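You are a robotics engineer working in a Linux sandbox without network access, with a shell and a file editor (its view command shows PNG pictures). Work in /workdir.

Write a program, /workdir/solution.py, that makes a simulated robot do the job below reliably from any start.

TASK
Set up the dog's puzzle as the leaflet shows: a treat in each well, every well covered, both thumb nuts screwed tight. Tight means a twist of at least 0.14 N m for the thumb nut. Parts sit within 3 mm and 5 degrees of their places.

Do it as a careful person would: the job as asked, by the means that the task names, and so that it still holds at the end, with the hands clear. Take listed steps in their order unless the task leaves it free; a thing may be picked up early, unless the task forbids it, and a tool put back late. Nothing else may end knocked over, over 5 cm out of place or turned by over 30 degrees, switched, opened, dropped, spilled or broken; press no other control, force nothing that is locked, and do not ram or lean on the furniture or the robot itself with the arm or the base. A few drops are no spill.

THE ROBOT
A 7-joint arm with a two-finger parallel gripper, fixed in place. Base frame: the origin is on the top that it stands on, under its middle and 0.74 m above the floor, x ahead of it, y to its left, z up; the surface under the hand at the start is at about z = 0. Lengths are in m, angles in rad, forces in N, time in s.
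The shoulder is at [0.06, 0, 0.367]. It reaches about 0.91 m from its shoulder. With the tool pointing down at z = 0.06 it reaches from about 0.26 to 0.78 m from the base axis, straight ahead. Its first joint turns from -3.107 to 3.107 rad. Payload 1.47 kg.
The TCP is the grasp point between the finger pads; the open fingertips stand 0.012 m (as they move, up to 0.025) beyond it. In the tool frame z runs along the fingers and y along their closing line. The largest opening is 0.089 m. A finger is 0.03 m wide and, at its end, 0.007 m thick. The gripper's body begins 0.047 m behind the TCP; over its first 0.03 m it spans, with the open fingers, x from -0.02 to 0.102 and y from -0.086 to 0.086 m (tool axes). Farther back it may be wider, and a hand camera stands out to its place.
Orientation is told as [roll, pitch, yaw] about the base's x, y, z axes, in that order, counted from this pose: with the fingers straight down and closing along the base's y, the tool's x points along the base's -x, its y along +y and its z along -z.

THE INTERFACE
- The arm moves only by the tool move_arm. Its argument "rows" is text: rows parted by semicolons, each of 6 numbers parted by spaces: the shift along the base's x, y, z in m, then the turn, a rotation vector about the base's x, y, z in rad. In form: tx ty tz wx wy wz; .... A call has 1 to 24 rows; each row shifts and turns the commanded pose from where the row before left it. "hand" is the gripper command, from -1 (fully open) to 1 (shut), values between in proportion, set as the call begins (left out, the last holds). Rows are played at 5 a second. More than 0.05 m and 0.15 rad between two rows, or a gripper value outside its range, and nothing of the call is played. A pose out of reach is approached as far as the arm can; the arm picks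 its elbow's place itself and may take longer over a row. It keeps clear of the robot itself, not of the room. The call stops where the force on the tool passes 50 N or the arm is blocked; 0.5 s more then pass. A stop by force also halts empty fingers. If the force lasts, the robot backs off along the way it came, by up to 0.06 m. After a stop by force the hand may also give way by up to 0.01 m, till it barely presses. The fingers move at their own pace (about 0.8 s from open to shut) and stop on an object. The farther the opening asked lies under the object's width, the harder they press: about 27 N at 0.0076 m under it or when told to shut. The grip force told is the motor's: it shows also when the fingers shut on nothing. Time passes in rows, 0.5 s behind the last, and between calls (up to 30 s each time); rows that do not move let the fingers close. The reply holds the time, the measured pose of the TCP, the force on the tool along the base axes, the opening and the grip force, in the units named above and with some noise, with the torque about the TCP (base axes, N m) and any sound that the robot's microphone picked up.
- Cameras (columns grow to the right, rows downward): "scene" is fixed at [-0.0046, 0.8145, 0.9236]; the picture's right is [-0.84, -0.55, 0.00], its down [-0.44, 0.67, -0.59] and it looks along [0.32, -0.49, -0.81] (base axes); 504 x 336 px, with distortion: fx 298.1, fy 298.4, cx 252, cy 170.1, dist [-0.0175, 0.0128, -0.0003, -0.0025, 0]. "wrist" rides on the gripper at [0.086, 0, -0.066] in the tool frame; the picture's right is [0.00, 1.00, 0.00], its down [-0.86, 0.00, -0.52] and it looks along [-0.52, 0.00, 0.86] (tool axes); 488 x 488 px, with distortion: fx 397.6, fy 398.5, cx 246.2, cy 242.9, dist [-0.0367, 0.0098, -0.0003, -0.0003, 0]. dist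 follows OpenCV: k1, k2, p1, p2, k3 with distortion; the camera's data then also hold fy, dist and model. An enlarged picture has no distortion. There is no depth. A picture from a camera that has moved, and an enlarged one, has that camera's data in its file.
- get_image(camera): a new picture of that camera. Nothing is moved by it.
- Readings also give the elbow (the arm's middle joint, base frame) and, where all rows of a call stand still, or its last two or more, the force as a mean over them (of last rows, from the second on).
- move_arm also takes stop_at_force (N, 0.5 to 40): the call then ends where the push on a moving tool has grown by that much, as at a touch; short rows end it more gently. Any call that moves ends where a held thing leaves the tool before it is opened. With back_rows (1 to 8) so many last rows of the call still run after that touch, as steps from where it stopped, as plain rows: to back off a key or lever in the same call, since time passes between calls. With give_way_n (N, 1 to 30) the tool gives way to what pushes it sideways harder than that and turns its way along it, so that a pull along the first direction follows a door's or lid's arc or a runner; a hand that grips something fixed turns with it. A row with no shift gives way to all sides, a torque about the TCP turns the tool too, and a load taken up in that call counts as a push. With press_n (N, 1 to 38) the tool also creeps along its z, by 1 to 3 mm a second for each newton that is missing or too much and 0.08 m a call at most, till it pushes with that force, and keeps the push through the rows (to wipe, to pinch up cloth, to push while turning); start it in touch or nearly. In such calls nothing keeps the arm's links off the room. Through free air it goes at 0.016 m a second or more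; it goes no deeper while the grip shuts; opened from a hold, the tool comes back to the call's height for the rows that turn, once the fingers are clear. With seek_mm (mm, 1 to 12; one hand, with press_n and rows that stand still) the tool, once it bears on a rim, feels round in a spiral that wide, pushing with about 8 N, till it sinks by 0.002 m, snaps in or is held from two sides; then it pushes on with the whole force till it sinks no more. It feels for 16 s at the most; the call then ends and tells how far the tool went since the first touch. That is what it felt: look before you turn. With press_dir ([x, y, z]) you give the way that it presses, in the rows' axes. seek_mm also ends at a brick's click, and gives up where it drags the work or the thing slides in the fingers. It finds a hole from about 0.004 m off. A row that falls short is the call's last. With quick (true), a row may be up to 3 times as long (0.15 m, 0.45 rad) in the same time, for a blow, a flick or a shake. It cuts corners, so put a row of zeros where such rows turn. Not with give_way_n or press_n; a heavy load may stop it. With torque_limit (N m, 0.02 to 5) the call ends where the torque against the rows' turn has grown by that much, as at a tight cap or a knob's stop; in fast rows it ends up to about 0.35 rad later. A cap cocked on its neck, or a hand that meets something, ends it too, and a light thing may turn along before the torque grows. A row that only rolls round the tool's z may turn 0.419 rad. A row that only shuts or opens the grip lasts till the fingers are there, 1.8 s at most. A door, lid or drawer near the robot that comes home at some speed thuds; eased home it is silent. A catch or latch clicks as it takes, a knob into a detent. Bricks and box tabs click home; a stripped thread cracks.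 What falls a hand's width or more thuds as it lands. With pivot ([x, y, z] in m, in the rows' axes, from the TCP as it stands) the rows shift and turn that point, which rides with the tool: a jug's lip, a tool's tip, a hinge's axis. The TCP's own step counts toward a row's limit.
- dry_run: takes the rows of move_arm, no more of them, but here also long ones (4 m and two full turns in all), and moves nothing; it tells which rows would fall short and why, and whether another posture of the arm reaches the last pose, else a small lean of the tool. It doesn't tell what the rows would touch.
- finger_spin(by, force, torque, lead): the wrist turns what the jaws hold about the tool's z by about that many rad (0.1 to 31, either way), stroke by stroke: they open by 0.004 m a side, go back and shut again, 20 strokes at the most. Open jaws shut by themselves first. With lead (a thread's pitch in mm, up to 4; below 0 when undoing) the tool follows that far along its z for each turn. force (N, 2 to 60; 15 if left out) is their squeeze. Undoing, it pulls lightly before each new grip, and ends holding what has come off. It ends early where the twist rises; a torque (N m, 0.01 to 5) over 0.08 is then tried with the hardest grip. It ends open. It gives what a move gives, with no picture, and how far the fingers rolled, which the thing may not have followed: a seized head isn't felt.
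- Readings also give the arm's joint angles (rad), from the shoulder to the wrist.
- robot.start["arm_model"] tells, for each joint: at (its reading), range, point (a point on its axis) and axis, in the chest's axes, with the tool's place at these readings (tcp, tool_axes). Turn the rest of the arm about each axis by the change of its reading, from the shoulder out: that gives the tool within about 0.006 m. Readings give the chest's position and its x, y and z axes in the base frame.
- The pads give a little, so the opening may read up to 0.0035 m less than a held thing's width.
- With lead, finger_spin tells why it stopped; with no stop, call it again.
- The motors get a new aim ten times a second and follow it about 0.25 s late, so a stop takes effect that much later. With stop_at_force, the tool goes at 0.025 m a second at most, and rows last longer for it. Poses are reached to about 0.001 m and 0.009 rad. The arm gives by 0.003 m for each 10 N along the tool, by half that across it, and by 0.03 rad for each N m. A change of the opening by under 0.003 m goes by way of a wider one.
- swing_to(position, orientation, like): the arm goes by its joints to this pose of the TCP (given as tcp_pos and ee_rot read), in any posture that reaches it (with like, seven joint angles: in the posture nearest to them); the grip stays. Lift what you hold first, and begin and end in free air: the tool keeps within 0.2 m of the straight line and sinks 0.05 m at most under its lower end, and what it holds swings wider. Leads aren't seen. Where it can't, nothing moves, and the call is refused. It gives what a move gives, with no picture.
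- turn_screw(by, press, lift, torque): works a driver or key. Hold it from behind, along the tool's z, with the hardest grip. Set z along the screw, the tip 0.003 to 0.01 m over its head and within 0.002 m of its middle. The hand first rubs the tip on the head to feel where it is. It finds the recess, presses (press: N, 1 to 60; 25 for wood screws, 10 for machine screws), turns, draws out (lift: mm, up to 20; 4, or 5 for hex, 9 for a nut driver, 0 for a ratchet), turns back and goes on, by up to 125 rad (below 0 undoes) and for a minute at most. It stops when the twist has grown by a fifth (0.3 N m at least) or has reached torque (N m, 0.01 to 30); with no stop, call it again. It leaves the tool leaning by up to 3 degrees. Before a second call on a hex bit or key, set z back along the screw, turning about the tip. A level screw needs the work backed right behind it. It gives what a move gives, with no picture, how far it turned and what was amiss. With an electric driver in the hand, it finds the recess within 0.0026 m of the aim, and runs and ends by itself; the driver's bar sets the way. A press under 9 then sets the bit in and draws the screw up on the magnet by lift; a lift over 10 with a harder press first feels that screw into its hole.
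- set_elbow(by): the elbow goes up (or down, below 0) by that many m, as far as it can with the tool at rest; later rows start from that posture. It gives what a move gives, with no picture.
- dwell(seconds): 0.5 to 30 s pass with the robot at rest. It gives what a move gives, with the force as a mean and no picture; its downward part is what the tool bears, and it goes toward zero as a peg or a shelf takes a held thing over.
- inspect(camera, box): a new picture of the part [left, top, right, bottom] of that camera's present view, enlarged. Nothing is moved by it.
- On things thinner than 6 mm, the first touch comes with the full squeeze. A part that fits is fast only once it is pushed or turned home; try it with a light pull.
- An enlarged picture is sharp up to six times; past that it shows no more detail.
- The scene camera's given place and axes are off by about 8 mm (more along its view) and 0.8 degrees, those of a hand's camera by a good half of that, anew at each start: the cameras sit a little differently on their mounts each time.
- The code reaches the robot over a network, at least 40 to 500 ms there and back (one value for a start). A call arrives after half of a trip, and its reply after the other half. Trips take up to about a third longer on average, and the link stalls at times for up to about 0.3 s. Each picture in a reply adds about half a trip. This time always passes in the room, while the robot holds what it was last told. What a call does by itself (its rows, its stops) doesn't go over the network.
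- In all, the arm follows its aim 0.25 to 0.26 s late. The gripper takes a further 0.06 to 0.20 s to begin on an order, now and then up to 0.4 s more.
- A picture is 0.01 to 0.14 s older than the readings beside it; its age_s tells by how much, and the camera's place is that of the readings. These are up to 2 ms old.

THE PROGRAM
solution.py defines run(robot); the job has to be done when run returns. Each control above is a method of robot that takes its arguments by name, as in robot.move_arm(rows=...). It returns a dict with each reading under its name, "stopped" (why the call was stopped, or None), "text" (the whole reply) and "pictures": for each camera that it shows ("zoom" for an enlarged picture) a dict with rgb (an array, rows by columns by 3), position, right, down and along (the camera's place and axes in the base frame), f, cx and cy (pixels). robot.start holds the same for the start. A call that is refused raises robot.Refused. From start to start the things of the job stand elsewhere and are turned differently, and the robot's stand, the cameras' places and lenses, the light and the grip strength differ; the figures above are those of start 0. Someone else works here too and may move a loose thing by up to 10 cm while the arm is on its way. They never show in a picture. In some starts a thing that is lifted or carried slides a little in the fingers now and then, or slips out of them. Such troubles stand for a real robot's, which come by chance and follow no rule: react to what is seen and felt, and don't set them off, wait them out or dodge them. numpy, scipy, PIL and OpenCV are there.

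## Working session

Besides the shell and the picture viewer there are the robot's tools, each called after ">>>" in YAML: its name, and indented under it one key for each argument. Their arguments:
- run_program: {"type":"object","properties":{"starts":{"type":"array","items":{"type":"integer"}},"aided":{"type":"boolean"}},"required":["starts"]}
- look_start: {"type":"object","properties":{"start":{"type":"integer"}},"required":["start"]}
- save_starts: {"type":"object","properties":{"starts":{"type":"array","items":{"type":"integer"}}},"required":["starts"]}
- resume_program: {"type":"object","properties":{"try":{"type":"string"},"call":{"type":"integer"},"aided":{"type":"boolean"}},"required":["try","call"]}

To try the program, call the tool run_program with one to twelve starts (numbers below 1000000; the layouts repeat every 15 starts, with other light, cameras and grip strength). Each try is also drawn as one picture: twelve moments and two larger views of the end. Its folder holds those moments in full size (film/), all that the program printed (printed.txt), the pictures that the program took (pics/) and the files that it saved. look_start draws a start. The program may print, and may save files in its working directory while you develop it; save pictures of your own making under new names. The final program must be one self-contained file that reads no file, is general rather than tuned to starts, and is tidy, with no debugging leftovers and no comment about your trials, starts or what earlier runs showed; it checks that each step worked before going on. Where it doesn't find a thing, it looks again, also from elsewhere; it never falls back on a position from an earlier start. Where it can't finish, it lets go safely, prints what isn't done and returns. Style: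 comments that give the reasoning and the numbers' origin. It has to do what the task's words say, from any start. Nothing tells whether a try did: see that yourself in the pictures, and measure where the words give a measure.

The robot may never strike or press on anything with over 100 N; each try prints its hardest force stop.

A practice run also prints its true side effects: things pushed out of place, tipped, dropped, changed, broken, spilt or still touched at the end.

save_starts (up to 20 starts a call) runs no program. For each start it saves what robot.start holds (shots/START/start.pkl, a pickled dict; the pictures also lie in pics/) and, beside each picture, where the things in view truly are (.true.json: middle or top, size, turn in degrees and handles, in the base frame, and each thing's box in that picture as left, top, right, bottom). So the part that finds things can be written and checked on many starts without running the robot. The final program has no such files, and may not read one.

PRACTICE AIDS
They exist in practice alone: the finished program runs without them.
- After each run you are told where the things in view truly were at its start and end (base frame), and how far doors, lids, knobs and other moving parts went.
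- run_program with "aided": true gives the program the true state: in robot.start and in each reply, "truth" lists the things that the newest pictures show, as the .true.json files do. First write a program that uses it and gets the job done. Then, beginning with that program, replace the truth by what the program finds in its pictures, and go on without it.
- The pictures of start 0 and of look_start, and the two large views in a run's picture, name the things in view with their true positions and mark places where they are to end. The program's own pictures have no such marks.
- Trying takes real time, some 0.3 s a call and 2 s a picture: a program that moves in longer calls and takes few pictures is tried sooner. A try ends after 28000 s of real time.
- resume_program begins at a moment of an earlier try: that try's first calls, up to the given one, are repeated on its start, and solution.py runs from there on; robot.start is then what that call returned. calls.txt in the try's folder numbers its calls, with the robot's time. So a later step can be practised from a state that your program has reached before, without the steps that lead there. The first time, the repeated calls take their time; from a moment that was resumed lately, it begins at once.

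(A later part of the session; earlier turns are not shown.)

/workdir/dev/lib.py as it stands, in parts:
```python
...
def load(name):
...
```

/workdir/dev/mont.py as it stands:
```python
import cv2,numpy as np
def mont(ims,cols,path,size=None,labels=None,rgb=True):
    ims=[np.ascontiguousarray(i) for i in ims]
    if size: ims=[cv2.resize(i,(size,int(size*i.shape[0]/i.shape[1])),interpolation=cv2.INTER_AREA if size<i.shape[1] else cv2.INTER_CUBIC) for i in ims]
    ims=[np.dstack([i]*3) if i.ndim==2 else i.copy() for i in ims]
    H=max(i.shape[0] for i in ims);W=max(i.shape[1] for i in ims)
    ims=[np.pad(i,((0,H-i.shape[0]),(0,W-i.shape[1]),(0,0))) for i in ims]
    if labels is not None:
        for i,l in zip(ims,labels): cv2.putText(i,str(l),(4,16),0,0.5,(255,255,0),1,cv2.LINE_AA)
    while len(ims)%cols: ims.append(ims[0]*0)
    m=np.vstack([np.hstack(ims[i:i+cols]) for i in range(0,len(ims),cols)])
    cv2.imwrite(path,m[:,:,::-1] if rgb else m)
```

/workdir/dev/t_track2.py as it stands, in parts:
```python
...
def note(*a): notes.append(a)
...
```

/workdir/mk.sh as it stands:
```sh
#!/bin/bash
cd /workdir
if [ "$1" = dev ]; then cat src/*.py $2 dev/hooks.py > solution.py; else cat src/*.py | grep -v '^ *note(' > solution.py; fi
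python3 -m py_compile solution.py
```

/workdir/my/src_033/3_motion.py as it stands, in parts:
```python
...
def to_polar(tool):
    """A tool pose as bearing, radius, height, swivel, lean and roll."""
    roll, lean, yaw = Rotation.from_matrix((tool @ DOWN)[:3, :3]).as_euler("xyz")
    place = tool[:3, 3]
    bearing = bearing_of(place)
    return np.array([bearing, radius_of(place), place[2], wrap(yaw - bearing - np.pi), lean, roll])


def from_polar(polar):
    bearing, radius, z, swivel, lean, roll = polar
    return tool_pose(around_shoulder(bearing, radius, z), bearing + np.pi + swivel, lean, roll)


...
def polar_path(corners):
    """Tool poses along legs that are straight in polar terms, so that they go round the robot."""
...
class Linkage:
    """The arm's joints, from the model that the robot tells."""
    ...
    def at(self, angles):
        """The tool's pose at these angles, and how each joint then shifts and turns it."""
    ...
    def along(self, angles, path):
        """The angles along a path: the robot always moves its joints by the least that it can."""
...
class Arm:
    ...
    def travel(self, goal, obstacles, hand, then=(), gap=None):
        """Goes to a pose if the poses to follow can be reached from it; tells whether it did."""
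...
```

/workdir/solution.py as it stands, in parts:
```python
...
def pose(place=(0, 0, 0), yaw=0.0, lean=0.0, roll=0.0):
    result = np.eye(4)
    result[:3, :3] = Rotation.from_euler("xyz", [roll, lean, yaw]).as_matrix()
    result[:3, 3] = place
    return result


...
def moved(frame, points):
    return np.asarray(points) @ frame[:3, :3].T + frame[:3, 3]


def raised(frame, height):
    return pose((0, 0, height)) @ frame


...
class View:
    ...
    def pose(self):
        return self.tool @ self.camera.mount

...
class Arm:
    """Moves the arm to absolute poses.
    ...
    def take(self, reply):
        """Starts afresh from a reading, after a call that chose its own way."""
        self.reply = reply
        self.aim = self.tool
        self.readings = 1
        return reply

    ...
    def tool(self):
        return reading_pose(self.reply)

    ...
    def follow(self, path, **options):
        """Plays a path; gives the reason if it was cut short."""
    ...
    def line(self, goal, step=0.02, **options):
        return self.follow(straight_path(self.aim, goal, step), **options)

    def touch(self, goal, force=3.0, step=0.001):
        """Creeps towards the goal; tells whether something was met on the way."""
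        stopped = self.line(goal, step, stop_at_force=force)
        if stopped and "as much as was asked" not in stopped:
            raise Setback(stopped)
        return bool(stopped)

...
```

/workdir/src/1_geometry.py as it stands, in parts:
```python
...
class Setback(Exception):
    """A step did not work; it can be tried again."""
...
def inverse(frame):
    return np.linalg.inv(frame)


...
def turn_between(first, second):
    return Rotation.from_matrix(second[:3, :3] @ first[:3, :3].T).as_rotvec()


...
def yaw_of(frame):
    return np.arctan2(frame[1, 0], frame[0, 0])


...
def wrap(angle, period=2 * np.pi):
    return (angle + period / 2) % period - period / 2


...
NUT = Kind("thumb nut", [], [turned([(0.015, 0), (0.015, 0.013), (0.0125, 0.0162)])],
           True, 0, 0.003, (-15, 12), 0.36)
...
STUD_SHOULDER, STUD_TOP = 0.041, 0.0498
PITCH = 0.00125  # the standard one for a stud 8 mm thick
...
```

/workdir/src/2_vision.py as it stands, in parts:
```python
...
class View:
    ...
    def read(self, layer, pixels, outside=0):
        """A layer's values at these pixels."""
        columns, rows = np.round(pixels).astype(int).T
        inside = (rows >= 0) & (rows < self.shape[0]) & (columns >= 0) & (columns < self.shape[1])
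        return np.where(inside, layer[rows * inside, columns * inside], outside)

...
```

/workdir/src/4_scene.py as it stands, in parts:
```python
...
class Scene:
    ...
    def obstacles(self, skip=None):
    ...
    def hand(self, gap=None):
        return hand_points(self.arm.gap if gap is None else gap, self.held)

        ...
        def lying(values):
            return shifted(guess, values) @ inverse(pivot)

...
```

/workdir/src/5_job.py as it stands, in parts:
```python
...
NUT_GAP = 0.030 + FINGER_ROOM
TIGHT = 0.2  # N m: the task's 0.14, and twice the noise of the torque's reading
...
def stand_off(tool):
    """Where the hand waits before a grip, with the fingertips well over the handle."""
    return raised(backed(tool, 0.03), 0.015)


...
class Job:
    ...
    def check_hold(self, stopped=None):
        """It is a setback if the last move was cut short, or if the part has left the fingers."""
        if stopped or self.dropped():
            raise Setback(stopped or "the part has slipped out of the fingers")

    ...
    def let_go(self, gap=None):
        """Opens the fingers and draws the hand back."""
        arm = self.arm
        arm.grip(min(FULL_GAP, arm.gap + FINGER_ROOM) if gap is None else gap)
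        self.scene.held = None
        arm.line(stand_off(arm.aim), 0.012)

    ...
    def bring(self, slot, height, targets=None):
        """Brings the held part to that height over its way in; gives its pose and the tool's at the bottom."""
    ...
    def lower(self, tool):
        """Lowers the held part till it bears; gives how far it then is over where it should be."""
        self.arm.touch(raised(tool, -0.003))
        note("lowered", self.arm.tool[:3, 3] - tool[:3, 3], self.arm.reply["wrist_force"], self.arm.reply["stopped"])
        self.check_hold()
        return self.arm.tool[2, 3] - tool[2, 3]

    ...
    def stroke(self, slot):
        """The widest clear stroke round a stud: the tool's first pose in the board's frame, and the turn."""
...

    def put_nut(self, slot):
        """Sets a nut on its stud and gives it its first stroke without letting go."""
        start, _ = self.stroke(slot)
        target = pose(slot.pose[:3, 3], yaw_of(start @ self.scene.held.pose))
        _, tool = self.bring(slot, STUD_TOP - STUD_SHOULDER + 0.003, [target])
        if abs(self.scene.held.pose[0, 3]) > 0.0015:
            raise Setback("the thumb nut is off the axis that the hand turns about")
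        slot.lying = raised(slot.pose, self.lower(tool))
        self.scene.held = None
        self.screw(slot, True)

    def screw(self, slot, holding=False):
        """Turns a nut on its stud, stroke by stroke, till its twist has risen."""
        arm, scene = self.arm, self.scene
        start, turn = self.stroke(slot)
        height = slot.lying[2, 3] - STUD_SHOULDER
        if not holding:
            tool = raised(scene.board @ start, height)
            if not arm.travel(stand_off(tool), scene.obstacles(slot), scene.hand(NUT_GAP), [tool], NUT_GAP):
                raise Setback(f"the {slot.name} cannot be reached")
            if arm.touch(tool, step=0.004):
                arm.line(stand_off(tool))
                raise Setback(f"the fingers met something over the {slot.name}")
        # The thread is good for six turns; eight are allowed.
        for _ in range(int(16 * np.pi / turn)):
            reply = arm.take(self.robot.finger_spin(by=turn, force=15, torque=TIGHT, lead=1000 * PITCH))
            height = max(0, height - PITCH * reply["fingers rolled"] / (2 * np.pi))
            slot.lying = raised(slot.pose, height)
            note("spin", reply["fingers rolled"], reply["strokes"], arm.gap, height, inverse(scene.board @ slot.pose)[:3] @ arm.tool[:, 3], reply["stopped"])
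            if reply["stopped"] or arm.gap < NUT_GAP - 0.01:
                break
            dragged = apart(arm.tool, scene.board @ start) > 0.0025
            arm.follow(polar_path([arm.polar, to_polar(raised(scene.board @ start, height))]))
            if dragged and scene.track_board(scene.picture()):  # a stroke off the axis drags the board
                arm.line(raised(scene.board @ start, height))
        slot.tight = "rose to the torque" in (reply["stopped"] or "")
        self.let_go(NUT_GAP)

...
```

```bash
cd /workdir && cat > dev/exp_nut.py <<'EOF'

def run(robot):
    np.set_printoptions(precision=1,suppress=True,linewidth=160)
    class R:
        def __getattr__(s,n): return getattr(robot,n)
    arm=Arm.__new__(Arm); arm.robot=robot; arm.take(robot.start)
    top=arm.aim.copy(); axis=moved(top,(0.0007,0,0.026))
    def say(t):
        r=robot.dwell(seconds=0.6); arm.reply=r
        print(t,1000*(arm.tool[:3,3]-top[:3,3]),'aim %.1f'%(1000*(arm.aim[2,3]-top[2,3])),np.array(r['mean force']),'tz %.2f'%r['torque'][2])
    def roll(by,off,**k):
        c=axis+off; n=int(np.ceil(abs(by)/0.14))
        path=[pose(c,by*(i+1)/n)@pose(-c)@arm.aim for i in range(n)]
        s=arm.follow(path,**k)
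        if s: print('  ',s[:70])
    say('free')
    for off in ((0,0,0),(0.0012,-0.0012,0)):
        off=np.array(off); t=pose(off)@top
        arm.line(t); arm.touch(raised(t,-0.012)); say('low')
        s=arm.touch(raised(arm.aim,0.004),2.0); say(f'pull {s}')
        arm.touch(raised(t,-0.012)); say('low')
        roll(-2.8,off,press_n=3); arm.take(arm.reply); say('rolled')
        s=arm.touch(raised(arm.aim,0.004),2.0); say(f'pull {s}')
        roll(2.8,off); say('back')
        s=arm.touch(raised(t,0),4.0); say(f'lift {s}')
        if s: break
EOF
cat src/*.py dev/exp_nut.py | grep -v '^ *note(' > solution.py; sed -n '519,522p' runs/034_start201/calls.txt | cut -c1-120; python3 dev/show.py 034_start201 -k=lowered | cut -c1-60
```

```text
519 1076.9 s get_image
520 1078.1 s move_arm
521 1080.1 s move_arm
522 1088.7 s finger_spin
201 lowered [0.5 0.3 0.5] [0.1 -0.3 0.4] stopped in row 17: 
229 lowered [ 0.1 -0.   0.7] [0.4 -0.6 0.8] stopped in row 1
306 lowered [ 0.3 -0.1 10.4] [-0.6 0.9 -0.4] stopped in row 
308 lowered [ 0.4  0.6 10.4] [0.1 -0.1 -0.3] stopped in row 
310 lowered [ 0.1 -0.2 10.7] [0.2 1.3 -0.4] stopped in row 5
312 lowered [-0.3  0.2 11. ] [-0.9 -0.1 0.1] stopped in row 
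314 lowered [ 0.5 -0.7  0.9] [0.5 0.3 0.2] stopped in row 15
337 lowered [0.1 0.1 1.2] [0.2 0.1 0.8] stopped in row 24: t
420 lowered [ 0.2 -0.2  1.1] [0.4 0.3 0.4] stopped in row 24
459 lowered [-0.9  0.3  6.6] [-1.5 -0.9 -0.8] stopped in row
521 lowered [0.4 0.2 7.4] [1.3 -0.3 -2.8] stopped in row 7: 
588 lowered [ 0.3 -0.3  6.8] [1 -0.5 -2.7] stopped in row 6:
```

>>> resume_program:
  try: "034_start201"
  call: 520

```text
start 201: the program ran to its end; ended at 973 s after 31 calls; force stops 0; side effects: none; picture: runs/035_start201/film.png
truly, at the start (base frame, m): puzzle board middle [0.539, -0.247, 0.025], turned -54.0 degrees; bone treat middle [0.364, 0.078, 0.012], turned -178.0 degrees; bone treat middle [0.493, 0.15, 0.008], turned 156.0 degrees; bone treat middle [0.214, 0.21, 0.008], turned 151.0 degrees; bone treat middle [0.418, 0.34, 0.008], turned 130.0 degrees; bone treat middle [0.443, 0.201, 0.008], turned -2.0 degrees; puzzle slider middle [0.751, -0.332, 0.014], turned 30.0 degrees; swing cover middle [0.647, -0.489, 0.015], turned -17.0 degrees; puzzle slider middle [0.516, 0.059, 0.014], turned 93.0 degrees; swing cover middle [0.63, -0.009, 0.015], turned -66.0 degrees; bone block middle [0.443, -0.003, 0.016], turned 38.0 degrees; thumb nut middle [0.2, -0.118, 0.008], turned 1.0 degrees; thumb nut middle [0.294, -0.168, 0.008], turned 62.0 degrees; treat tray middle [0.336, 0.1, 0.005], turned -47.0 degrees; dog puzzle leaflet middle [0.652, 0.217, 0.133], turned -46.0 degrees
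truly, at the end (base frame, m): puzzle board middle [0.539, -0.247, 0.025], turned -54.0 degrees; bone treat middle [0.465, -0.218, 0.017], turned 126.0 degrees; bone treat middle [0.505, -0.272, 0.017], turned 125.0 degrees; bone treat middle [0.598, -0.255, 0.017], turned 126.0 degrees; bone treat middle [0.551, -0.191, 0.017], turned -54.0 degrees; bone treat middle [0.545, -0.328, 0.017], turned -53.0 degrees; puzzle slider middle [0.488, -0.25, 0.046], turned -54.0 degrees; swing cover middle [0.647, -0.489, 0.015], turned -17.0 degrees; puzzle slider middle [0.516, 0.059, 0.014], turned 93.0 degrees; swing cover middle [0.63, -0.009, 0.015], turned -66.0 degrees; bone block middle [0.446, -0.007, 0.016], turned 38.0 degrees; thumb nut middle [0.2, -0.118, 0.008], turned 1.0 degrees; thumb nut middle [0.294, -0.168, 0.008], turned 62.0 degrees
free [0. 0. 0.] aim 0.0 [-0.1 -0.1  0.4] tz -0.01
low [ 0.5 -0.2  0. ] aim 0.0 [0.  0.1 0.4] tz 0.00
pull False [ 0.2 -0.5  4. ] aim 4.1 [ 0.1 -0.1  0.1] tz 0.04
low [ 0.5 -0.4 -0.1] aim -0.1 [-0.3  0.2  0.5] tz -0.04
   the arm fell short
rolled [1.9 0.6 0. ] aim 0.0 [-0.4 -0.5  3. ] tz 0.02
pull True [1.8 0.8 0.1] aim 0.1 [-0.3  0.2  0.6] tz -0.01
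   the arm fell short
back [-1.4  0.   0.6] aim 0.5 [ 0.1  0.  -0.1] tz 0.01
lift False [0.2 0.5 0.1] aim 0.0 [-0.1 -0.2 -0.1] tz 0.01
low [ 1.  -1.3  0.3] aim 0.0 [ 0.2 -0.2  0.3] tz 0.01
pull False [ 1.  -1.4  4.8] aim 4.3 [-0.1  0.2  0. ] tz -0.01
low [ 0.9 -1.8  0. ] aim -0.0 [0.1 0.2 0.3] tz 0.04
   the arm fell short
rolled [3.1 0.  0. ] aim 0.0 [-0.2 -1.4  4.9] tz 0.02
pull False [ 3.6 -0.1  2.1] aim 3.1 [-0.1  0.   0.1] tz -0.02
   the arm fell short
back [-1.1  0.2  2.4] aim 2.1 [ 0.1 -0.1 -0. ] tz -0.03
lift False [ 2.  -1.3  0.4] aim 0.5 [-0.1 -0.1 -0. ] tz 0.01
```

```bash
cd /workdir && cat > dev/exp_nut.py <<'EOF'

_steps=leaflet_steps
def leaflet_steps():
    return [s for s in _steps() if s.kind is NUT]
def _put_nut(self,slot):
    arm,scene=self.arm,self.scene
    start, turn = self.stroke(slot)
    target = pose(slot.pose[:3, 3], yaw_of(start @ self.scene.held.pose))
    _, tool = self.bring(slot, STUD_TOP - STUD_SHOULDER + 0.003, [target])
    held=scene.held.pose; out=[]
    def say(t):
        r=self.robot.dwell(seconds=0.6); arm.reply=r
        out.append(f"{t} {1000*(inverse(scene.board@slot.pose)@arm.tool@held)[:3,3]}F{np.array(r['mean force'])}")
    self.lower(tool); say('low')
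    if 'left' in slot.name:
        s=arm.touch(raised(arm.aim,0.004),2.0); say(f'pull{int(s)}')
        self.lower(tool)
    c=moved(scene.board,slot.pose[:3,3]); n=int(np.ceil(turn/0.14))
    path=[pose(c,-turn*(i+1)/n)@pose(-c)@arm.aim for i in range(n)]
    s=arm.follow(path+[path[-1]]*2,press_n=3); say('roll '+(s or '')[8:20]); arm.take(arm.reply)
    s=arm.touch(raised(arm.aim,0.004),2.0); say(f'pull{int(s)}')
    print(' | '.join(out).replace('  ',' '))
    self.lower(tool)
    slot.lying=raised(slot.pose,0.0065); self.let_go(NUT_GAP); slot.done=True
Job.put_nut=_put_nut
Job.review=lambda self: None
EOF
./mk.sh dev dev/exp_nut.py
```

```text
(no output)
```

>>> run_program:
  starts: [201,204,211]
  aided: true

```text
start 201: the program ran to its end; ended at 201 s after 113 calls; force stops 0; side effects: none; picture: runs/036_start201/film.png
truly, at the start (base frame, m): puzzle board middle [0.539, -0.247, 0.025], turned -54.0 degrees; bone treat middle [0.364, 0.078, 0.012], turned -178.0 degrees; bone treat middle [0.493, 0.15, 0.008], turned 156.0 degrees; bone treat middle [0.214, 0.21, 0.008], turned 151.0 degrees; bone treat middle [0.418, 0.34, 0.008], turned 130.0 degrees; bone treat middle [0.443, 0.201, 0.008], turned -2.0 degrees; puzzle slider middle [0.751, -0.332, 0.014], turned 30.0 degrees; swing cover middle [0.647, -0.489, 0.015], turned -17.0 degrees; puzzle slider middle [0.516, 0.059, 0.014], turned 93.0 degrees; swing cover middle [0.63, -0.009, 0.015], turned -66.0 degrees; bone block middle [0.443, -0.003, 0.016], turned 38.0 degrees; thumb nut middle [0.2, -0.118, 0.008], turned 1.0 degrees; thumb nut middle [0.294, -0.168, 0.008], turned 62.0 degrees; treat tray middle [0.336, 0.1, 0.005], turned -47.0 degrees;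 dog puzzle leaflet middle [0.652, 0.217, 0.133], turned -46.0 degrees
truly, at the end (base frame, m): puzzle board middle [0.539, -0.247, 0.025], turned -54.0 degrees; bone treat middle [0.418, 0.34, 0.008], turned 130.0 degrees; puzzle slider middle [0.751, -0.332, 0.014], turned 30.0 degrees; swing cover middle [0.647, -0.489, 0.015], turned -17.0 degrees; puzzle slider middle [0.516, 0.059, 0.014], turned 93.0 degrees; swing cover middle [0.63, -0.009, 0.015], turned -66.0 degrees; bone block middle [0.443, -0.003, 0.016], turned 38.0 degrees; thumb nut middle [0.511, -0.137, 0.056], turned -70.0 degrees; thumb nut middle [0.635, -0.307, 0.056], turned 8.0 degrees
low [ 0.1 -0.4 7.4]F[ 0.2 -0.1 0.1] | pull1 [ 0.1 -0.4 7.4]F[ 0.2 -0.  0.1] | roll [ 0.2 -0.1 6.9]F[-2.8 -0.2 3.4] | pull1 [ 0.1 -0.2 6.9]F[-2.3 -0.8 0.5]
low [0.2 0.5 6.9]F[-0.1 -0.2 -0. ] | roll [0.1 0.6 6.5]F[-0.2 1.1 2.7] | pull1 [0.2 0.7 6.5]F[ 2.  0. -0.4]
The puzzle is set up.

start 204: the program ran to its end; ended at 229 s after 115 calls; force stops 0; side effects: none; picture: runs/036_start204/film.png
truly, at the start (base frame, m): puzzle board middle [0.305, -0.39, 0.025], turned -92.0 degrees; bone treat middle [0.155, -0.214, 0.008], turned 45.0 degrees; bone treat middle [0.48, -0.085, 0.008], turned 101.0 degrees; bone treat middle [0.446, -0.442, 0.008], turned -47.0 degrees; bone treat middle [0.281, -0.118, 0.012], turned 113.0 degrees; bone treat middle [0.481, -0.354, 0.008], turned 43.0 degrees; puzzle slider middle [0.455, -0.523, 0.014], turned 26.0 degrees; swing cover middle [0.45, -0.691, 0.015], turned -64.0 degrees; puzzle slider middle [0.125, -0.313, 0.014], turned -114.0 degrees; swing cover middle [0.325, -0.646, 0.015], turned -62.0 degrees; bone block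 middle [0.146, -0.74, 0.016], turned -56.0 degrees; thumb nut middle [0.31, -0.001, 0.008], turned -79.0 degrees; thumb nut middle [0.461, 0.055, 0.008], turned 104.0 degrees; dog puzzle leaflet middle [0.624, -0.308, 0.133], turned -90.0 degrees; treat tray middle [0.305, -0.14, 0.005], turned -95.0 degrees
truly, at the end (base frame, m): puzzle board middle [0.304, -0.39, 0.025], turned -92.0 degrees; bone treat middle [0.155, -0.214, 0.008], turned 45.0 degrees; bone treat middle [0.48, -0.085, 0.008], turned 101.0 degrees; bone treat middle [0.446, -0.442, 0.008], turned -47.0 degrees; bone treat middle [0.281, -0.118, 0.012], turned 113.0 degrees; bone treat middle [0.481, -0.354, 0.008], turned 43.0 degrees; puzzle slider middle [0.455, -0.523, 0.014], turned 26.0 degrees; swing cover middle [0.45, -0.691, 0.015], turned -64.0 degrees; puzzle slider middle [0.125, -0.313, 0.014], turned -114.0 degrees; swing cover middle [0.325, -0.646, 0.015], turned -62.0 degrees; bone block middle [0.146, -0.74, 0.016], turned -56.0 degrees; thumb nut middle [0.35, -0.287, 0.056], turned 159.0 degrees; thumb nut middle [0.342, -0.497, 0.056], turned -15.0 degrees; dog puzzle leaflet middle [0.624, -0.308, 0.133], turned -90.0 degrees; treat tray middle [0.305, -0.14, 0.005], turned -95.0 degrees
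low [-0.4 -0.4 7. ]F[-1.6 1.6 -2.4] | pull0 [-0. -0.1 11.2]F[0.1 0.1 0.1] | roll [-0.3 0.2 6.4]F[-0.3 1.  2.6] | pull1 [-0.3 0.2 6.4]F[-1.2 -1.3 0.1]
low [ 0.5 -0.2 7.1]F[-0.1 -0.  0.3] | roll [ 0.3 -0.2 6.4]F[-0.4 0.5 2.8] | pull1 [ 0.3 -0.2 6.4]F[ 0.4 -0.5 0.4]
The puzzle is set up.

start 211: the program ran to its end; ended at 175 s after 99 calls; force stops 0; side effects: none; picture: runs/036_start211/film.png
truly, at the start (base frame, m): puzzle board middle [0.333, -0.163, 0.025], turned 141.0 degrees; bone treat middle [0.38, 0.111, 0.008], turned 154.0 degrees; bone treat middle [0.239, 0.201, 0.012], turned 124.0 degrees; bone treat middle [0.185, 0.284, 0.008], turned 175.0 degrees; bone treat middle [0.537, 0.022, 0.008], turned 175.0 degrees; bone treat middle [0.474, -0.019, 0.008], turned 96.0 degrees; puzzle slider middle [0.645, -0.361, 0.014], turned -60.0 degrees; swing cover middle [0.598, -0.504, 0.015], turned -161.0 degrees; puzzle slider middle [0.547, -0.261, 0.014], turned 32.0 degrees; swing cover middle [0.639, -0.186, 0.015], turned 148.0 degrees; bone block middle [0.774, -0.293, 0.016], turned 70.0 degrees; thumb nut middle [0.465, 0.068, 0.008], turned -168.0 degrees
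truly, at the end (base frame, m): puzzle board middle [0.334, -0.162, 0.025], turned 140.0 degrees; bone treat middle [0.38, 0.111, 0.008], turned 154.0 degrees; bone treat middle [0.239, 0.201, 0.012], turned 124.0 degrees; bone treat middle [0.185, 0.284, 0.008], turned 175.0 degrees; bone treat middle [0.537, 0.022, 0.008], turned 175.0 degrees; bone treat middle [0.474, -0.019, 0.008], turned 96.0 degrees; puzzle slider middle [0.645, -0.361, 0.014], turned -60.0 degrees; swing cover middle [0.598, -0.504, 0.015], turned -161.0 degrees; puzzle slider middle [0.547, -0.261, 0.014], turned 32.0 degrees; swing cover middle [0.639, -0.186, 0.015], turned 148.0 degrees; bone block middle [0.774, -0.293, 0.016], turned 70.0 degrees; thumb nut middle [0.388, -0.261, 0.056], turned 90.0 degrees; thumb nut middle [0.226, -0.127, 0.056], turned -9.0 degrees; treat tray middle [0.222, 0.12, 0.005], turned -43.0 degrees
low [ 0.2 -0.3 8.3]F[ 0.8 -2. -1.5] | pull0 [ 0.2 -0.2 12.7]F[-0. -0.2 0. ] | roll [-0.2 0.6 6.6]F[-3.  0.4 0.9] | pull1 [-0.3 0.5 6.6]F[ 0.  0.3 -0.2]
low [-0.1 -0.3 7.7]F[ 0.8 -0. -2.9] | roll fell short [ 0.6 0.5 -0.1]F[-3.  1.1 -4.4] | pull1 [ 0.7 0.4 -0.2]F[-4.5 -0.2 6.2]
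The puzzle is set up.
```

```bash
cd /workdir && python3 dev/show.py 036_start211 -k=calibration; python3 dev/show.py 036_start211 86 96 -c -q | cut -c1-190; python3 - <<'EOF'
import pickle
L=pickle.load(open('runs/036_start211/log.pkl','rb'))
for e in L['log']:
    if e['args'].get('press_n'): r=e['reply']; print(e['n'],r['time'],r['joint angles'],r['ee_rot'],r['torque'],[l for l in r['text'].split('\n') if l.split(':')[0] not in('time','tcp_pos','ee_rot','wrist_force','torque','finger_gap','grasp_force','joint angles','elbow','chest position','chest axes')])
EOF
```

```text
39 calibration s0.98/m0.28
86 get_image ['_picture', 'bring', '_put_nut'] {'camera': 'wrist'} taken   
87 move_arm ['line', 'touch', 'bring'] {'rows': 7, 'stop_at_force': 3.0} [ 227.1 -129.7   80.8] [0.4, -0.5, -0.4] 0.0302 
88 get_image ['_picture', 'bring', '_put_nut'] {'camera': 'wrist'} taken   
89 move_arm ['line', 'touch', 'bring'] {'rows': 1, 'stop_at_force': 3.0} [ 226.9 -129.4   79.8] [0.1, 0.0, -0.3] 0.0302 
90 move_arm ['line', 'touch', 'lower'] {'rows': 15, 'stop_at_force': 3.0} [ 226.7 -129.5   75.7] [3.7, 0.3, -4.6] 0.0302 stopped in row 6: the force on the tool changed by as much as was ask
91 dwell ['_put_nut', 'fill', 'persist'] {'seconds': 0.6} [ 226.7 -129.2   76.5] [-0.3, 2.8, 0.6] 0.0302 
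92 move_arm ['_put_nut', 'fill', 'persist'] {'rows': 22, 'press_n': 3} [ 224.8 -130.1   68.7] [-3.3, 1.3, -3.3] 0.0291 
93 dwell ['_put_nut', 'fill', 'persist'] {'seconds': 0.6} [ 224.9 -130.1   68.7] [-3.6, 0.2, -4.8] 0.0291 
94 move_arm ['line', 'touch', '_put_nut'] {'rows': 5, 'stop_at_force': 2.0} [ 224.9 -130.    68.6] [-0.7, 1.6, -1.7] 0.0291 stopped in row 2: the force on the tool changed by as much as was 
95 dwell ['_put_nut', 'fill', 'persist'] {'seconds': 0.6} [ 225.  -130.    68.6] [-4.7, -0.4, 5.3] 0.0291 
96 move_arm ['line', 'touch', 'lower'] {'rows': 24, 'stop_at_force': 3.0} [ 224.9 -130.    68.6] [-1.5, 1.0, 1.2] 0.0291 stopped in row 1: the force on the tool changed by as much as was ask
64 116.0 [0.246, 0.597, -0.834, 2.354, 0.927, 0.555, 0.737] [-0.002, -0.005, 1.067] [0.0, -0.09, 0.01] ['mean force: [-2.99, 1.04, 2.2]', "joints allow a turn about the tool's z of: [2.443, -5.236]"]
92 165.9 [-0.421, 0.026, -0.148, 3.121, 0.258, -0.002, 1.237] [0.004, 0.003, 1.075] [0.02, 0.05, -0.02] ['mean force: [-6.3, 1.99, 8.82]', "joints allow a turn about the tool's z of: [1.745, -5.061]"]
```

```bash
cd /workdir && python3 - <<'EOF'
p='src/5_job.py'
s=open(p).read()
i=s.index("    def put_nut(self, slot):")
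j=s.index("            height = max(0, height - PITCH")
s=s[:i]+'''    def catch_thread(self, slot, turn):
        """Turns the held nut on its stud under a light push; tells whether it then resists a light pull."""
        arm, stud = self.arm, self.scene.board @ slot.pose
        arm.follow([stud @ pose(yaw=-angle) @ inverse(stud) @ arm.aim for angle in np.linspace(0, turn, 14)], press_n=3)
        arm.take(arm.reply)
        self.check_hold()
        return arm.touch(raised(arm.aim, 0.004), 2.0)

    def put_nut(self, slot):
        """Sets a nut on its stud and screws it on; it is not let go of before the thread holds it."""
        scene = self.scene
        start, turn = self.stroke(slot)
        target = pose(slot.pose[:3, 3], yaw_of(start @ scene.held.pose))
        for _ in range(3):
            _, tool = self.bring(slot, STUD_TOP - STUD_SHOULDER + 0.003, [target])
            if abs(scene.held.pose[0, 3]) > 0.0015:
                raise Setback("the thumb nut is off the axis that the hand turns about")
            height = self.lower(tool)
            if self.catch_thread(slot, turn / 2):
                slot.lying, scene.held = raised(slot.pose, height - PITCH * turn / (4 * np.pi)), None
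                self.screw(slot, turn / 2)
                return
            note("setback", "not caught")
        raise Setback(f"the {slot.name} does not catch its thread")

    def screw(self, slot, begun=0.0):
        """Turns a nut stroke by stroke till its twist has risen; the hand may have begun the first by so much."""
        arm, scene = self.arm, self.scene
        start, turn = self.stroke(slot)
        height = slot.lying[2, 3] - STUD_SHOULDER
        if not begun:
            tool = raised(scene.board @ start, height)
            if not arm.travel(stand_off(tool), scene.obstacles(slot), scene.hand(NUT_GAP), [tool], NUT_GAP):
                raise Setback(f"the {slot.name} cannot be reached")
            if arm.touch(tool, step=0.004):
                arm.line(stand_off(tool))
                raise Setback(f"the fingers met something over the {slot.name}")
        # The thread is good for six turns; eight are allowed.
        for angle in [max(0.1, turn - begun)] + [turn] * int(16 * np.pi / turn):
            reply = arm.take(self.robot.finger_spin(by=angle, force=15, torque=TIGHT, lead=1000 * PITCH))
'''+s[j:]
open(p,'w').write(s)
EOF
cat > dev/exp_nut.py <<'EOF'

_steps=leaflet_steps
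def leaflet_steps():
    return [s for s in _steps() if s.kind is NUT]
_real_put=Job.put_nut
_rng=np.random.default_rng(5)
def _put_nut(self,slot):
    arm,scene=self.arm,self.scene
    start, turn = self.stroke(slot)
    target = pose(slot.pose[:3, 3], yaw_of(start @ self.scene.held.pose))
    out=[]
    for size in (0,0.0007,0.0014,0.0021):
        _, tool = self.bring(slot, STUD_TOP - STUD_SHOULDER + 0.003, [target])
        a=_rng.uniform(0,7); off=pose((size*np.cos(a),size*np.sin(a),0))
        board=scene.board; scene.board=off@board; tool=off@tool
        arm.line(raised(tool,0.012))
        h=self.lower(tool); before=arm.aim.copy()
        ok=self.catch_thread(slot,turn/2)
        out.append(f"{size*1000:.1f}: {h*1000:.1f}>{1000*(arm.tool[2,3]-tool[2,3]):.1f} {int(ok)}")
        stud=scene.board@slot.pose; now=arm.aim
        arm.follow([raised(stud@pose(yaw=a)@inverse(stud)@now,a*0.0003) for a in np.linspace(0,turn/2+0.4,14)])
        if arm.touch(raised(arm.aim,0.008),6.0): out.append('stuck'); arm.line(raised(arm.aim,0.002)); arm.touch(raised(arm.aim,0.008),6.0)
        scene.board=board
    print(' | '.join(out))
    _real_put(self,slot)
Job.put_nut=_put_nut
EOF
./mk.sh dev dev/exp_nut.py
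```

```text
(no output)
```

>>> run_program:
  starts: [201,211,205]
  aided: true

```text
start 201: the program ran to its end; ended at 924 s after 362 calls; force stops 0; side effects: none; picture: runs/037_start201/film.png
truly, at the start (base frame, m): puzzle board middle [0.539, -0.247, 0.025], turned -54.0 degrees; bone treat middle [0.364, 0.078, 0.012], turned -178.0 degrees; bone treat middle [0.493, 0.15, 0.008], turned 156.0 degrees; bone treat middle [0.214, 0.21, 0.008], turned 151.0 degrees; bone treat middle [0.418, 0.34, 0.008], turned 130.0 degrees; bone treat middle [0.443, 0.201, 0.008], turned -2.0 degrees; puzzle slider middle [0.751, -0.332, 0.014], turned 30.0 degrees; swing cover middle [0.647, -0.489, 0.015], turned -17.0 degrees; puzzle slider middle [0.516, 0.059, 0.014], turned 93.0 degrees; swing cover middle [0.63, -0.009, 0.015], turned -66.0 degrees; bone block middle [0.443, -0.003, 0.016], turned 38.0 degrees; thumb nut middle [0.2, -0.118, 0.008], turned 1.0 degrees; thumb nut middle [0.294, -0.168, 0.008], turned 62.0 degrees; treat tray middle [0.336, 0.1, 0.005], turned -47.0 degrees; dog puzzle leaflet middle [0.652, 0.217, 0.133], turned -46.0 degrees
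truly, at the end (base frame, m): puzzle board middle [0.538, -0.242, 0.025], turned -52.0 degrees; bone treat middle [0.493, 0.15, 0.008], turned 156.0 degrees; bone treat middle [0.418, 0.34, 0.008], turned 130.0 degrees; bone treat middle [0.443, 0.201, 0.008], turned -2.0 degrees; puzzle slider middle [0.751, -0.332, 0.014], turned 30.0 degrees; swing cover middle [0.647, -0.489, 0.015], turned -17.0 degrees; puzzle slider middle [0.516, 0.059, 0.014], turned 93.0 degrees; swing cover middle [0.63, -0.009, 0.015], turned -66.0 degrees; bone block middle [0.443, -0.003, 0.016], turned 38.0 degrees; thumb nut middle [0.636, -0.299, 0.049], turned 33.0 degrees; thumb nut middle [0.506, -0.134, 0.049], turned 179.0 degrees; treat tray middle [0.336, 0.1, 0.005], turned -47.0 degrees; dog puzzle leaflet middle [0.652, 0.217, 0.133], turned -46.0 degrees
0.0: 8.1>6.7 1 | 0.7: 7.0>6.5 1 | 1.4: 6.5>6.3 1 | 2.1: 8.0>6.5 1
0.0: 7.0>6.7 1 | 0.7: 6.9>6.6 1 | 1.4: 7.7>7.6 1 | 2.1: 8.1>8.0 1
232 setback the thumb nut has turned in the fingers
0.0: 7.1>6.8 1 | 0.7: 7.0>6.7 1 | 1.4: 7.6>7.4 1 | stuck | 2.1: 7.0>6.8 1
The puzzle is set up.

start 211: the program ran to its end; ended at 729 s after 325 calls; force stops 0; side effects: none; picture: runs/037_start211/film.png
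truly, at the start (base frame, m): puzzle board middle [0.333, -0.163, 0.025], turned 141.0 degrees; bone treat middle [0.38, 0.111, 0.008], turned 154.0 degrees; bone treat middle [0.239, 0.201, 0.012], turned 124.0 degrees; bone treat middle [0.185, 0.284, 0.008], turned 175.0 degrees; bone treat middle [0.537, 0.022, 0.008], turned 175.0 degrees; bone treat middle [0.474, -0.019, 0.008], turned 96.0 degrees; puzzle slider middle [0.645, -0.361, 0.014], turned -60.0 degrees; swing cover middle [0.598, -0.504, 0.015], turned -161.0 degrees; puzzle slider middle [0.547, -0.261, 0.014], turned 32.0 degrees; swing cover middle [0.639, -0.186, 0.015], turned 148.0 degrees; bone block middle [0.774, -0.293, 0.016], turned 70.0 degrees; thumb nut middle [0.465, 0.068, 0.008], turned -168.0 degrees
truly, at the end (base frame, m): puzzle board middle [0.324, -0.152, 0.025], turned 136.0 degrees; bone treat middle [0.38, 0.111, 0.008], turned 154.0 degrees; bone treat middle [0.239, 0.201, 0.012], turned 124.0 degrees; bone treat middle [0.185, 0.284, 0.008], turned 175.0 degrees; bone treat middle [0.537, 0.022, 0.008], turned 175.0 degrees; bone treat middle [0.474, -0.019, 0.008], turned 96.0 degrees; puzzle slider middle [0.645, -0.361, 0.014], turned -60.0 degrees; swing cover middle [0.598, -0.504, 0.015], turned -161.0 degrees; puzzle slider middle [0.547, -0.261, 0.014], turned 32.0 degrees; swing cover middle [0.639, -0.186, 0.015], turned 148.0 degrees; bone block middle [0.774, -0.293, 0.016], turned 70.0 degrees; thumb nut middle [0.371, -0.255, 0.049], turned -121.0 degrees; thumb nut middle [0.219, -0.11, 0.052], turned -166.0 degrees; treat tray middle [0.222, 0.12, 0.005], turned -43.0 degrees
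0.0: 7.5>7.0 1 | 0.7: 7.9>7.5 1 | 1.4: 7.8>7.3 1 | 2.1: 7.9>7.6 1
0.0: 7.2>4.4 1 | 0.7: 7.2>6.5 1 | 1.4: 8.2>6.3 1 | stuck | 2.1: 8.6>5.6 1
269 setback the right thumb nut cannot be reached
274 setback the right thumb nut cannot be reached
279 setback the right thumb nut cannot be reached
284 setback the right thumb nut cannot be reached
289 setback the right thumb nut cannot be reached
294 setback the right thumb nut cannot be reached
299 setback the right thumb nut cannot be reached
304 setback the right thumb nut cannot be reached
309 setback the right thumb nut cannot be reached
314 setback the right thumb nut cannot be reached
319 setback the right thumb nut cannot be reached
324 setback the right thumb nut cannot be reached
Stopped: the right thumb nut cannot be reached. Not done: right thumb nut

start 205: the program ran to its end; ended at 888 s after 270 calls; force stops 0; side effects: none; picture: runs/037_start205/film.png
truly, at the start (base frame, m): puzzle board middle [0.328, 0.301, 0.025], turned -7.0 degrees; bone treat middle [0.188, 0.123, 0.008], turned -164.0 degrees; bone treat middle [0.268, 0.439, 0.008], turned 22.0 degrees; bone treat middle [0.195, 0.485, 0.008], turned -83.0 degrees; bone treat middle [-0.006, 0.294, 0.012], turned 71.0 degrees; bone treat middle [0.016, 0.377, 0.012], turned -124.0 degrees; puzzle slider middle [0.524, 0.121, 0.014], turned 84.0 degrees; swing cover middle [0.722, 0.18, 0.015], turned 48.0 degrees; puzzle slider middle [0.388, 0.106, 0.014], turned 39.0 degrees; swing cover middle [0.709, 0.394, 0.015], turned 18.0 degrees; bone block middle [0.585, 0.367, 0.016], turned -55.0 degrees; thumb nut middle [-0.02, 0.516, 0.008], turned 61.0 degrees; thumb nut middle [0.065, 0.477, 0.008], turned 43.0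 degrees; dog puzzle leaflet middle [0.25, 0.624, 0.133], turned 0.0 degrees; treat tray middle [0.05, 0.305, 0.005], turned 0.0 degrees
truly, at the end (base frame, m): puzzle board middle [0.326, 0.299, 0.025], turned -6.0 degrees; bone treat middle [0.188, 0.123, 0.008], turned -164.0 degrees; bone treat middle [0.268, 0.439, 0.008], turned 22.0 degrees; bone treat middle [0.195, 0.485, 0.008], turned -83.0 degrees; bone treat middle [-0.006, 0.294, 0.012], turned 71.0 degrees; puzzle slider middle [0.524, 0.121, 0.014], turned 84.0 degrees; swing cover middle [0.722, 0.18, 0.015], turned 48.0 degrees; puzzle slider middle [0.388, 0.106, 0.014], turned 39.0 degrees; swing cover middle [0.709, 0.394, 0.015], turned 18.0 degrees; bone block middle [0.585, 0.367, 0.016], turned -55.0 degrees; thumb nut middle [0.435, 0.329, 0.049], turned 87.0 degrees; thumb nut middle [0.227, 0.352, 0.049], turned 36.0 degrees; treat tray middle [0.05, 0.305, 0.005], turned 0.0 degrees; dog puzzle leaflet middle [0.25, 0.624, 0.133], turned 0.0 degrees
0.0: 6.9>6.7 1 | 0.7: 6.9>6.6 1 | 1.4: 6.6>6.2 1 | 2.1: 8.4>6.7 1
0.0: 6.4>6.2 1 | 0.7: 6.7>6.4 1 | 1.4: 6.5>6.3 1 | 2.1: 7.0>6.7 1
The puzzle is set up.
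```

```bash
cd /workdir && python3 dev/show.py 037_start211 225 270 -k=spin,lowered,veto,track,fitted,elbow | cut -c1-150; python3 - <<'EOF'
import pickle
L=pickle.load(open('runs/037_start211/log.pkl','rb'))
for e in L['log'][254:270]:
    r=e['reply']; print(e['n'],e['call'],e['stack'][2],r.get('joint angles',''),(r.get('stopped') or '')[:60] if e['call']!='dry_run' else r['text'][:150])
EOF
```

```text
226 track [ 332.5 -160.4    0.7][  0.   -0.  139.8] s0.91/m0.94
228 lowered [ 0.1 -0.9  6.2] [1.3 1.8 -4.5] stopped in row 6: the force on the tool changed by as much as was aske
231 spin 1.396 2 0.0423 0.005674 [-0.   0.4 30.1] None
234 spin 2.793 2 0.045 0.005119 [ 0.   1.2 33.1] None
237 spin 2.793 2 0.0441 0.004563 [ 0.3  0.4 33.9] None
240 spin 2.793 4 0.0439 0.004007 [ 5.2 -8.2 33.6] None
242 track [ 328.7 -154.9    0.7][  0.   -0.  137.3] s0.95/m0.89
244 spin 2.793 2 0.0441 0.003452 [-0.5  0.6 33.1] None
247 spin 2.793 2 0.044 0.002896 [ 0.2  0.4 31.7] None
250 spin 2.793 2 0.045 0.00234 [ 3.1  0.8 32.3] None
253 track [ 326.6 -152.7    0.7][  0.   -0.  136.5] s0.93/m0.91
255 spin 2.793 2 0.0441 0.001785 [ 1.2 -0.1 29.9] None
258 spin 2.793 2 0.0448 0.001229 [ 2.8  0.3 30.2] None
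260 track [ 323.7 -152.1    0.7][  0.   -0.  136.5] s0.94/m0.79
262 spin 0 0 0.0299 0.001229 [ 0.3 -1.1 30.2] the wrist has no room to roll
265 track [ 323.7 -152.     0.7][  0.   -0.  136.5] s0.92/m0.8
265 fitted right thumb nut [-0.   0.2  2.6][-0.  0.  0.] s0.82/m0.61 0.9346
270 track [ 323.8 -152.     0.7][  0.   -0.  136.5] s0.93/m0.8
270 fitted right thumb nut [-0.   0.2  2.6][-0.  0. -0.] s0.81/m0.62 0.9318
255 finger_spin _put_nut [-0.525, -0.019, -0.267, 3.157, -0.501, 0.009, 1.813] 
256 move_arm put_nut [-0.492, -0.003, -0.377, 3.14, -0.752, 0.003, -0.304] 
257 move_arm put_nut [-0.48, -0.003, -0.377, 3.142, -0.698, 0.0, -0.852] 
258 finger_spin _put_nut [-0.426, -0.035, -0.063, 3.176, 0.295, 0.002, 1.319] 
259 move_arm put_nut [-0.426, -0.033, -0.063, 3.176, 0.295, 0.002, 1.319] 
260 get_image screw  
261 move_arm screw [-0.426, -0.033, -0.063, 3.176, 0.295, 0.002, 1.319] 
262 finger_spin _put_nut [-0.429, -0.035, -0.061, 3.176, 0.295, 0.002, 1.319] the wrist has no room to roll
263 move_arm screw [-0.426, -0.033, -0.065, 3.176, 0.295, 0.002, 1.319] 
264 move_arm let_go [-0.426, -0.033, -0.063, 3.176, 0.295, 0.002, 1.319] 
265 get_image check  
266 dry_run travel  would fall short: row 3, 4, 5, 6, 7, 8, 9, 10, 11, 12, 13, 14, 15, 16, 17, 18, 19, 20, 21, 22, 23, 24 (row 3: the arm would meet the robot's body; sho
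267 dry_run travel  would fall short: row 1, 2, 3, 4, 5, 6, 7, 8, 9, 10, 11, 12, 13, 14, 15, 16, 17, 18, 19, 20, 21, 22, 23, 24 (row 1: joint 4 at its end (1 is at the sh
268 dry_run travel  would fall short: row 24 (row 24: the arm would meet the robot's body; short by 0.039 m and 0.0 rad; another posture of the arm reaches the last pose)
269 dry_run travel  would fall short: row 1, 2, 22 (row 1: joint 4 at its end (1 is at the shoulder); short by 0.013 m and 0.0 rad; another posture of the arm reaches the
270 get_image check  
```

```bash
cd /workdir && cat > dev/t_self.py <<'EOF'
exec(open('dev/lib.py').read())
np.set_printoptions(precision=2,suppress=True,linewidth=200)
L=pickle.load(open('runs/037_start211/log.pkl','rb')); lk=Linkage(L['start'])
print(np.array(L['start']['arm_model']['range']).T)
def solve(q,tool):
    for _ in range(30):
        T,J=lk.at(q); e=np.r_[tool[:3,3]-T[:3,3],turn_between(T,tool)]
        q=q+J.T@np.linalg.solve(J@J.T+1e-6*np.eye(6),np.clip(e,-.05,.05))
    return q,np.linalg.norm(e)
def rate(q):
    J=lk.at(q)[1]; return np.linalg.pinv(J)@np.r_[0,0,0,0,0,1.]
r=float(sys.argv[1])
tool=from_polar([-0.66,r,0.075,0,0,0])
seen=[]
rng=np.random.default_rng(0)
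for j5 in (0,0.3,0.6,0.9,1.2,1.5,1.8,2.1,2.4,2.7):
    out=[]
    for t in range(25):
        q=np.r_[rng.uniform(-3,2),rng.uniform(-.6,.6),rng.uniform(-3,3),2.9,j5,rng.uniform(-.5,.8),0]
        for _ in range(60):
            T,J=lk.at(q); e=np.r_[tool[:3,3]-T[:3,3],turn_between(T,tool)]; J=J.copy(); J[:,4]=0
            q=q+np.clip(J.T@np.linalg.solve(J@J.T+1e-5*np.eye(6),e),-.3,.3)
        q=np.r_[wrap(q[:3]),q[3],wrap(q[4:])]
        if np.linalg.norm(e)<1e-4 and 0<q[3]<3.3 and abs(q[2])<=np.pi/2 and not any(np.allclose(q,o,atol=.03) for o in out): out.append(q)
    for q in out:
        J=lk.at(q)[1]*np.r_[4,4,4,1,1,1][:,None]
        print(q,'smin %.3f'%np.linalg.svd(J)[1][-1],'rate',rate(q))
EOF
python3 dev/t_self.py 0.21
```

```text
[[-3.05 -2.02 -3.05 -0.05 -3.05 -1.66 -3.05]
 [ 3.05  2.06  3.05  3.16  3.05  3.11  3.05]]
[-0.67 -0.03  0.01  3.13  0.    0.04 -0.  ] smin 0.033 rate [ 0.14  0.   -0.2  -0.   -0.16 -0.   -0.9 ]
[-1.05 -0.03  0.5   3.13  0.3   0.04 -0.19] smin 0.040 rate [ 0.12 -0.   -0.14  0.   -0.07 -0.   -0.95]
[-1.75 -0.03  1.31  3.1   0.6   0.06 -0.39] smin 0.038 rate [ 0.12  0.   -0.13  0.01 -0.06 -0.   -0.96]
[ 1.03  0.07 -1.38  3.07  0.9   0.09 -0.6 ] smin 0.028 rate [ 0.12 -0.07 -0.21  0.04 -0.32 -0.06 -0.77]
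[-2.15  2.51  1.31  2.74  0.9  -2.33 -2.04] smin 0.331 rate [ 0.1  -0.29  0.02  0.06  0.26  0.21 -0.71]
[ 1.05  0.19 -1.33  3.03  1.2   0.19 -0.81] smin 0.056 rate [-0.12 -0.18  0.05  0.04 -0.29 -0.16 -0.8 ]
[ 1.22  0.57 -1.4   2.99  1.5   0.56 -0.97] smin 0.187 rate [-0.01 -0.05  0.    0.   -0.02 -0.05 -0.99]
[-1.86  1.18  1.38  2.85  1.5  -1.15 -1.51] smin 0.302 rate [ 0.01 -0.04 -0.    0.    0.01  0.04 -0.99]
[-1.63  0.53  1.25  2.83  1.8  -0.51 -1.6 ] smin 0.159 rate [-0.12  0.16  0.11  0.02 -0.14 -0.15 -0.89]
[ 1.45  1.49 -1.33  3.    1.8   1.46 -0.9 ] smin 0.301 rate [ 0.03  0.09  0.02  0.    0.03  0.09 -0.98]
[-1.37  0.35  0.98  2.77  2.1  -0.33 -1.88] smin 0.131 rate [-0.22  0.08  0.26  0.06 -0.27 -0.08 -0.71]
[-1.13  0.29  0.69  2.71  2.4  -0.28 -2.22] smin 0.132 rate [-0.22  0.03  0.29  0.06 -0.3  -0.03 -0.64]
[-0.92  0.28  0.4   2.66  2.7  -0.25 -2.58] smin 0.146 rate [-0.2   0.01  0.3   0.04 -0.32 -0.01 -0.6 ]
```

```bash
cd /workdir && cat > dev/t_self2.py <<'EOF'
exec(open('dev/t_self.py').read().split("r=float")[0])
def elbow(q):
    frame=np.eye(4); turns=Rotation.from_rotvec(lk.axes*(q-lk.rest)[:,None]).as_matrix()
    for p,t in list(zip(lk.points,turns))[:3]: frame=frame@np.r_[np.c_[t,p-t@p],[[0,0,0,1]]]
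    return moved(frame,lk.points[3])
for r0 in (0.33,):
  for drop in (0.04,0.07,0.1,0.14):
    top=from_polar([-0.66,r0,0.12,0,0,0])
    q,_=solve(np.array([-0.66,0.1,0.05,2.7,0.02,0.2,0]),top); z0=elbow(q)[2]; prev=None
    for _ in range(2000):
        n=np.linalg.svd(lk.at(q)[1])[2][-1]
        n*=np.sign(n@prev) if prev is not None else np.sign(n[4]); prev=n
        q=q+0.01*n; T,J=lk.at(q); q=q+np.linalg.pinv(J)@np.r_[top[:3,3]-T[:3,3],turn_between(T,top)]
        if elbow(q)[2]<z0-drop: break
    print('drop',drop,q,elbow(q))
    for r in (0.26,0.21,0.18):
        path=polar_path([to_polar(top),np.array([-0.66,r,0.12,1.4,0,0]),np.array([-0.66,r,0.075,1.4,0,0])])
        a=list(lk.along(q,path))[-1]; a0=a
        for _ in range(3):
            b=list(lk.along(a,polar_path([np.array([-0.66,r,0.075,s,0,0]) for s in (1.4,-1.4)])))[-1]
            a=list(lk.along(b,polar_path([np.array([-0.66,r,0.075,s,0,0]) for s in (-1.4,1.4)])))[-1]
        J=lk.at(a)[1]*np.r_[4,4,4,1,1,1][:,None]
        print('   ',r,a,b,'smin %.2f'%np.linalg.svd(J)[1][-1],elbow(a))
EOF
python3 dev/t_self2.py | tail -n +3
```

```text
drop 0.04 [ 0.93  0.51 -1.43  2.68  0.98  0.63 -0.7 ] [0.19 0.09 0.62]
    0.26 [ 0.3   0.14 -0.76  2.93  0.7   0.14 -1.89] [ 0.84  0.39 -1.18  2.86  1.24  0.38  0.53] smin 0.07 [ 0.14 -0.01  0.65]
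    0.21 [ 1.22  0.04 -1.65  3.1   0.67  0.06 -1.83] [ 1.1   0.27 -1.35  3.01  1.31  0.27  0.52] smin 0.03 [ 0.11 -0.01  0.66]
    0.18 [ 1.74  0.07 -1.99  3.14  1.12  0.08 -2.11] [ 1.39  0.2  -1.57  3.1   1.37  0.21  0.51] smin 0.10 [0.11 0.01 0.66]
drop 0.07 [ 0.95  0.69 -1.46  2.65  1.13  0.77 -0.8 ] [0.21 0.13 0.59]
    0.26 [ 0.69  0.27 -1.06  2.88  1.08  0.27 -2.16] [ 0.98  0.6  -1.29  2.84  1.4   0.58  0.45] smin 0.12 [0.17 0.03 0.64]
    0.21 [ 1.01  0.12 -1.32  3.05  1.07  0.14 -2.12] [ 1.2   0.49 -1.39  2.99  1.46  0.48  0.44] smin 0.04 [0.13 0.01 0.66]
    0.18 [ 1.43  0.15 -1.62  3.11  1.31  0.15 -2.24] [ 1.39  0.42 -1.5   3.08  1.52  0.42  0.45] smin 0.06 [0.12 0.03 0.66]
drop 0.1 [ 0.97  0.85 -1.48  2.64  1.24  0.91 -0.86] [0.23 0.15 0.56]
    0.26 [ 0.95  0.55 -1.27  2.84  1.37  0.53 -2.34] [ 1.04  0.75 -1.33  2.83  1.47  0.73  0.42] smin 0.23 [0.2  0.11 0.61]
    0.21 [ 1.2   0.49 -1.39  2.99  1.47  0.49 -2.36] [ 1.24  0.62 -1.4   2.99  1.52  0.62  0.42] smin 0.16 [0.16 0.12 0.62]
    0.18 [ 1.4   0.49 -1.48  3.08  1.55  0.49 -2.35] [ 1.41  0.53 -1.48  3.08  1.56  0.53  0.44] smin 0.13 [0.14 0.13 0.62]
drop 0.14 [ 0.99  1.02 -1.5   2.63  1.33  1.06 -0.9 ] [0.24 0.18 0.52]
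    0.26 [ 1.07  0.83 -1.34  2.83  1.51  0.8  -2.39] [ 1.09  0.9  -1.35  2.83  1.53  0.87  0.41] smin 0.33 [0.21 0.17 0.56]
    0.21 [ 1.29  0.8  -1.4   2.99  1.59  0.79 -2.38] [ 1.28  0.78 -1.4   2.99  1.58  0.77  0.42] smin 0.26 [0.17 0.19 0.56]
    0.18 [ 1.46  0.79 -1.44  3.08  1.64  0.78 -2.34] [ 1.44  0.69 -1.46  3.08  1.62  0.69  0.45] smin 0.21 [0.14 0.21 0.57]
```

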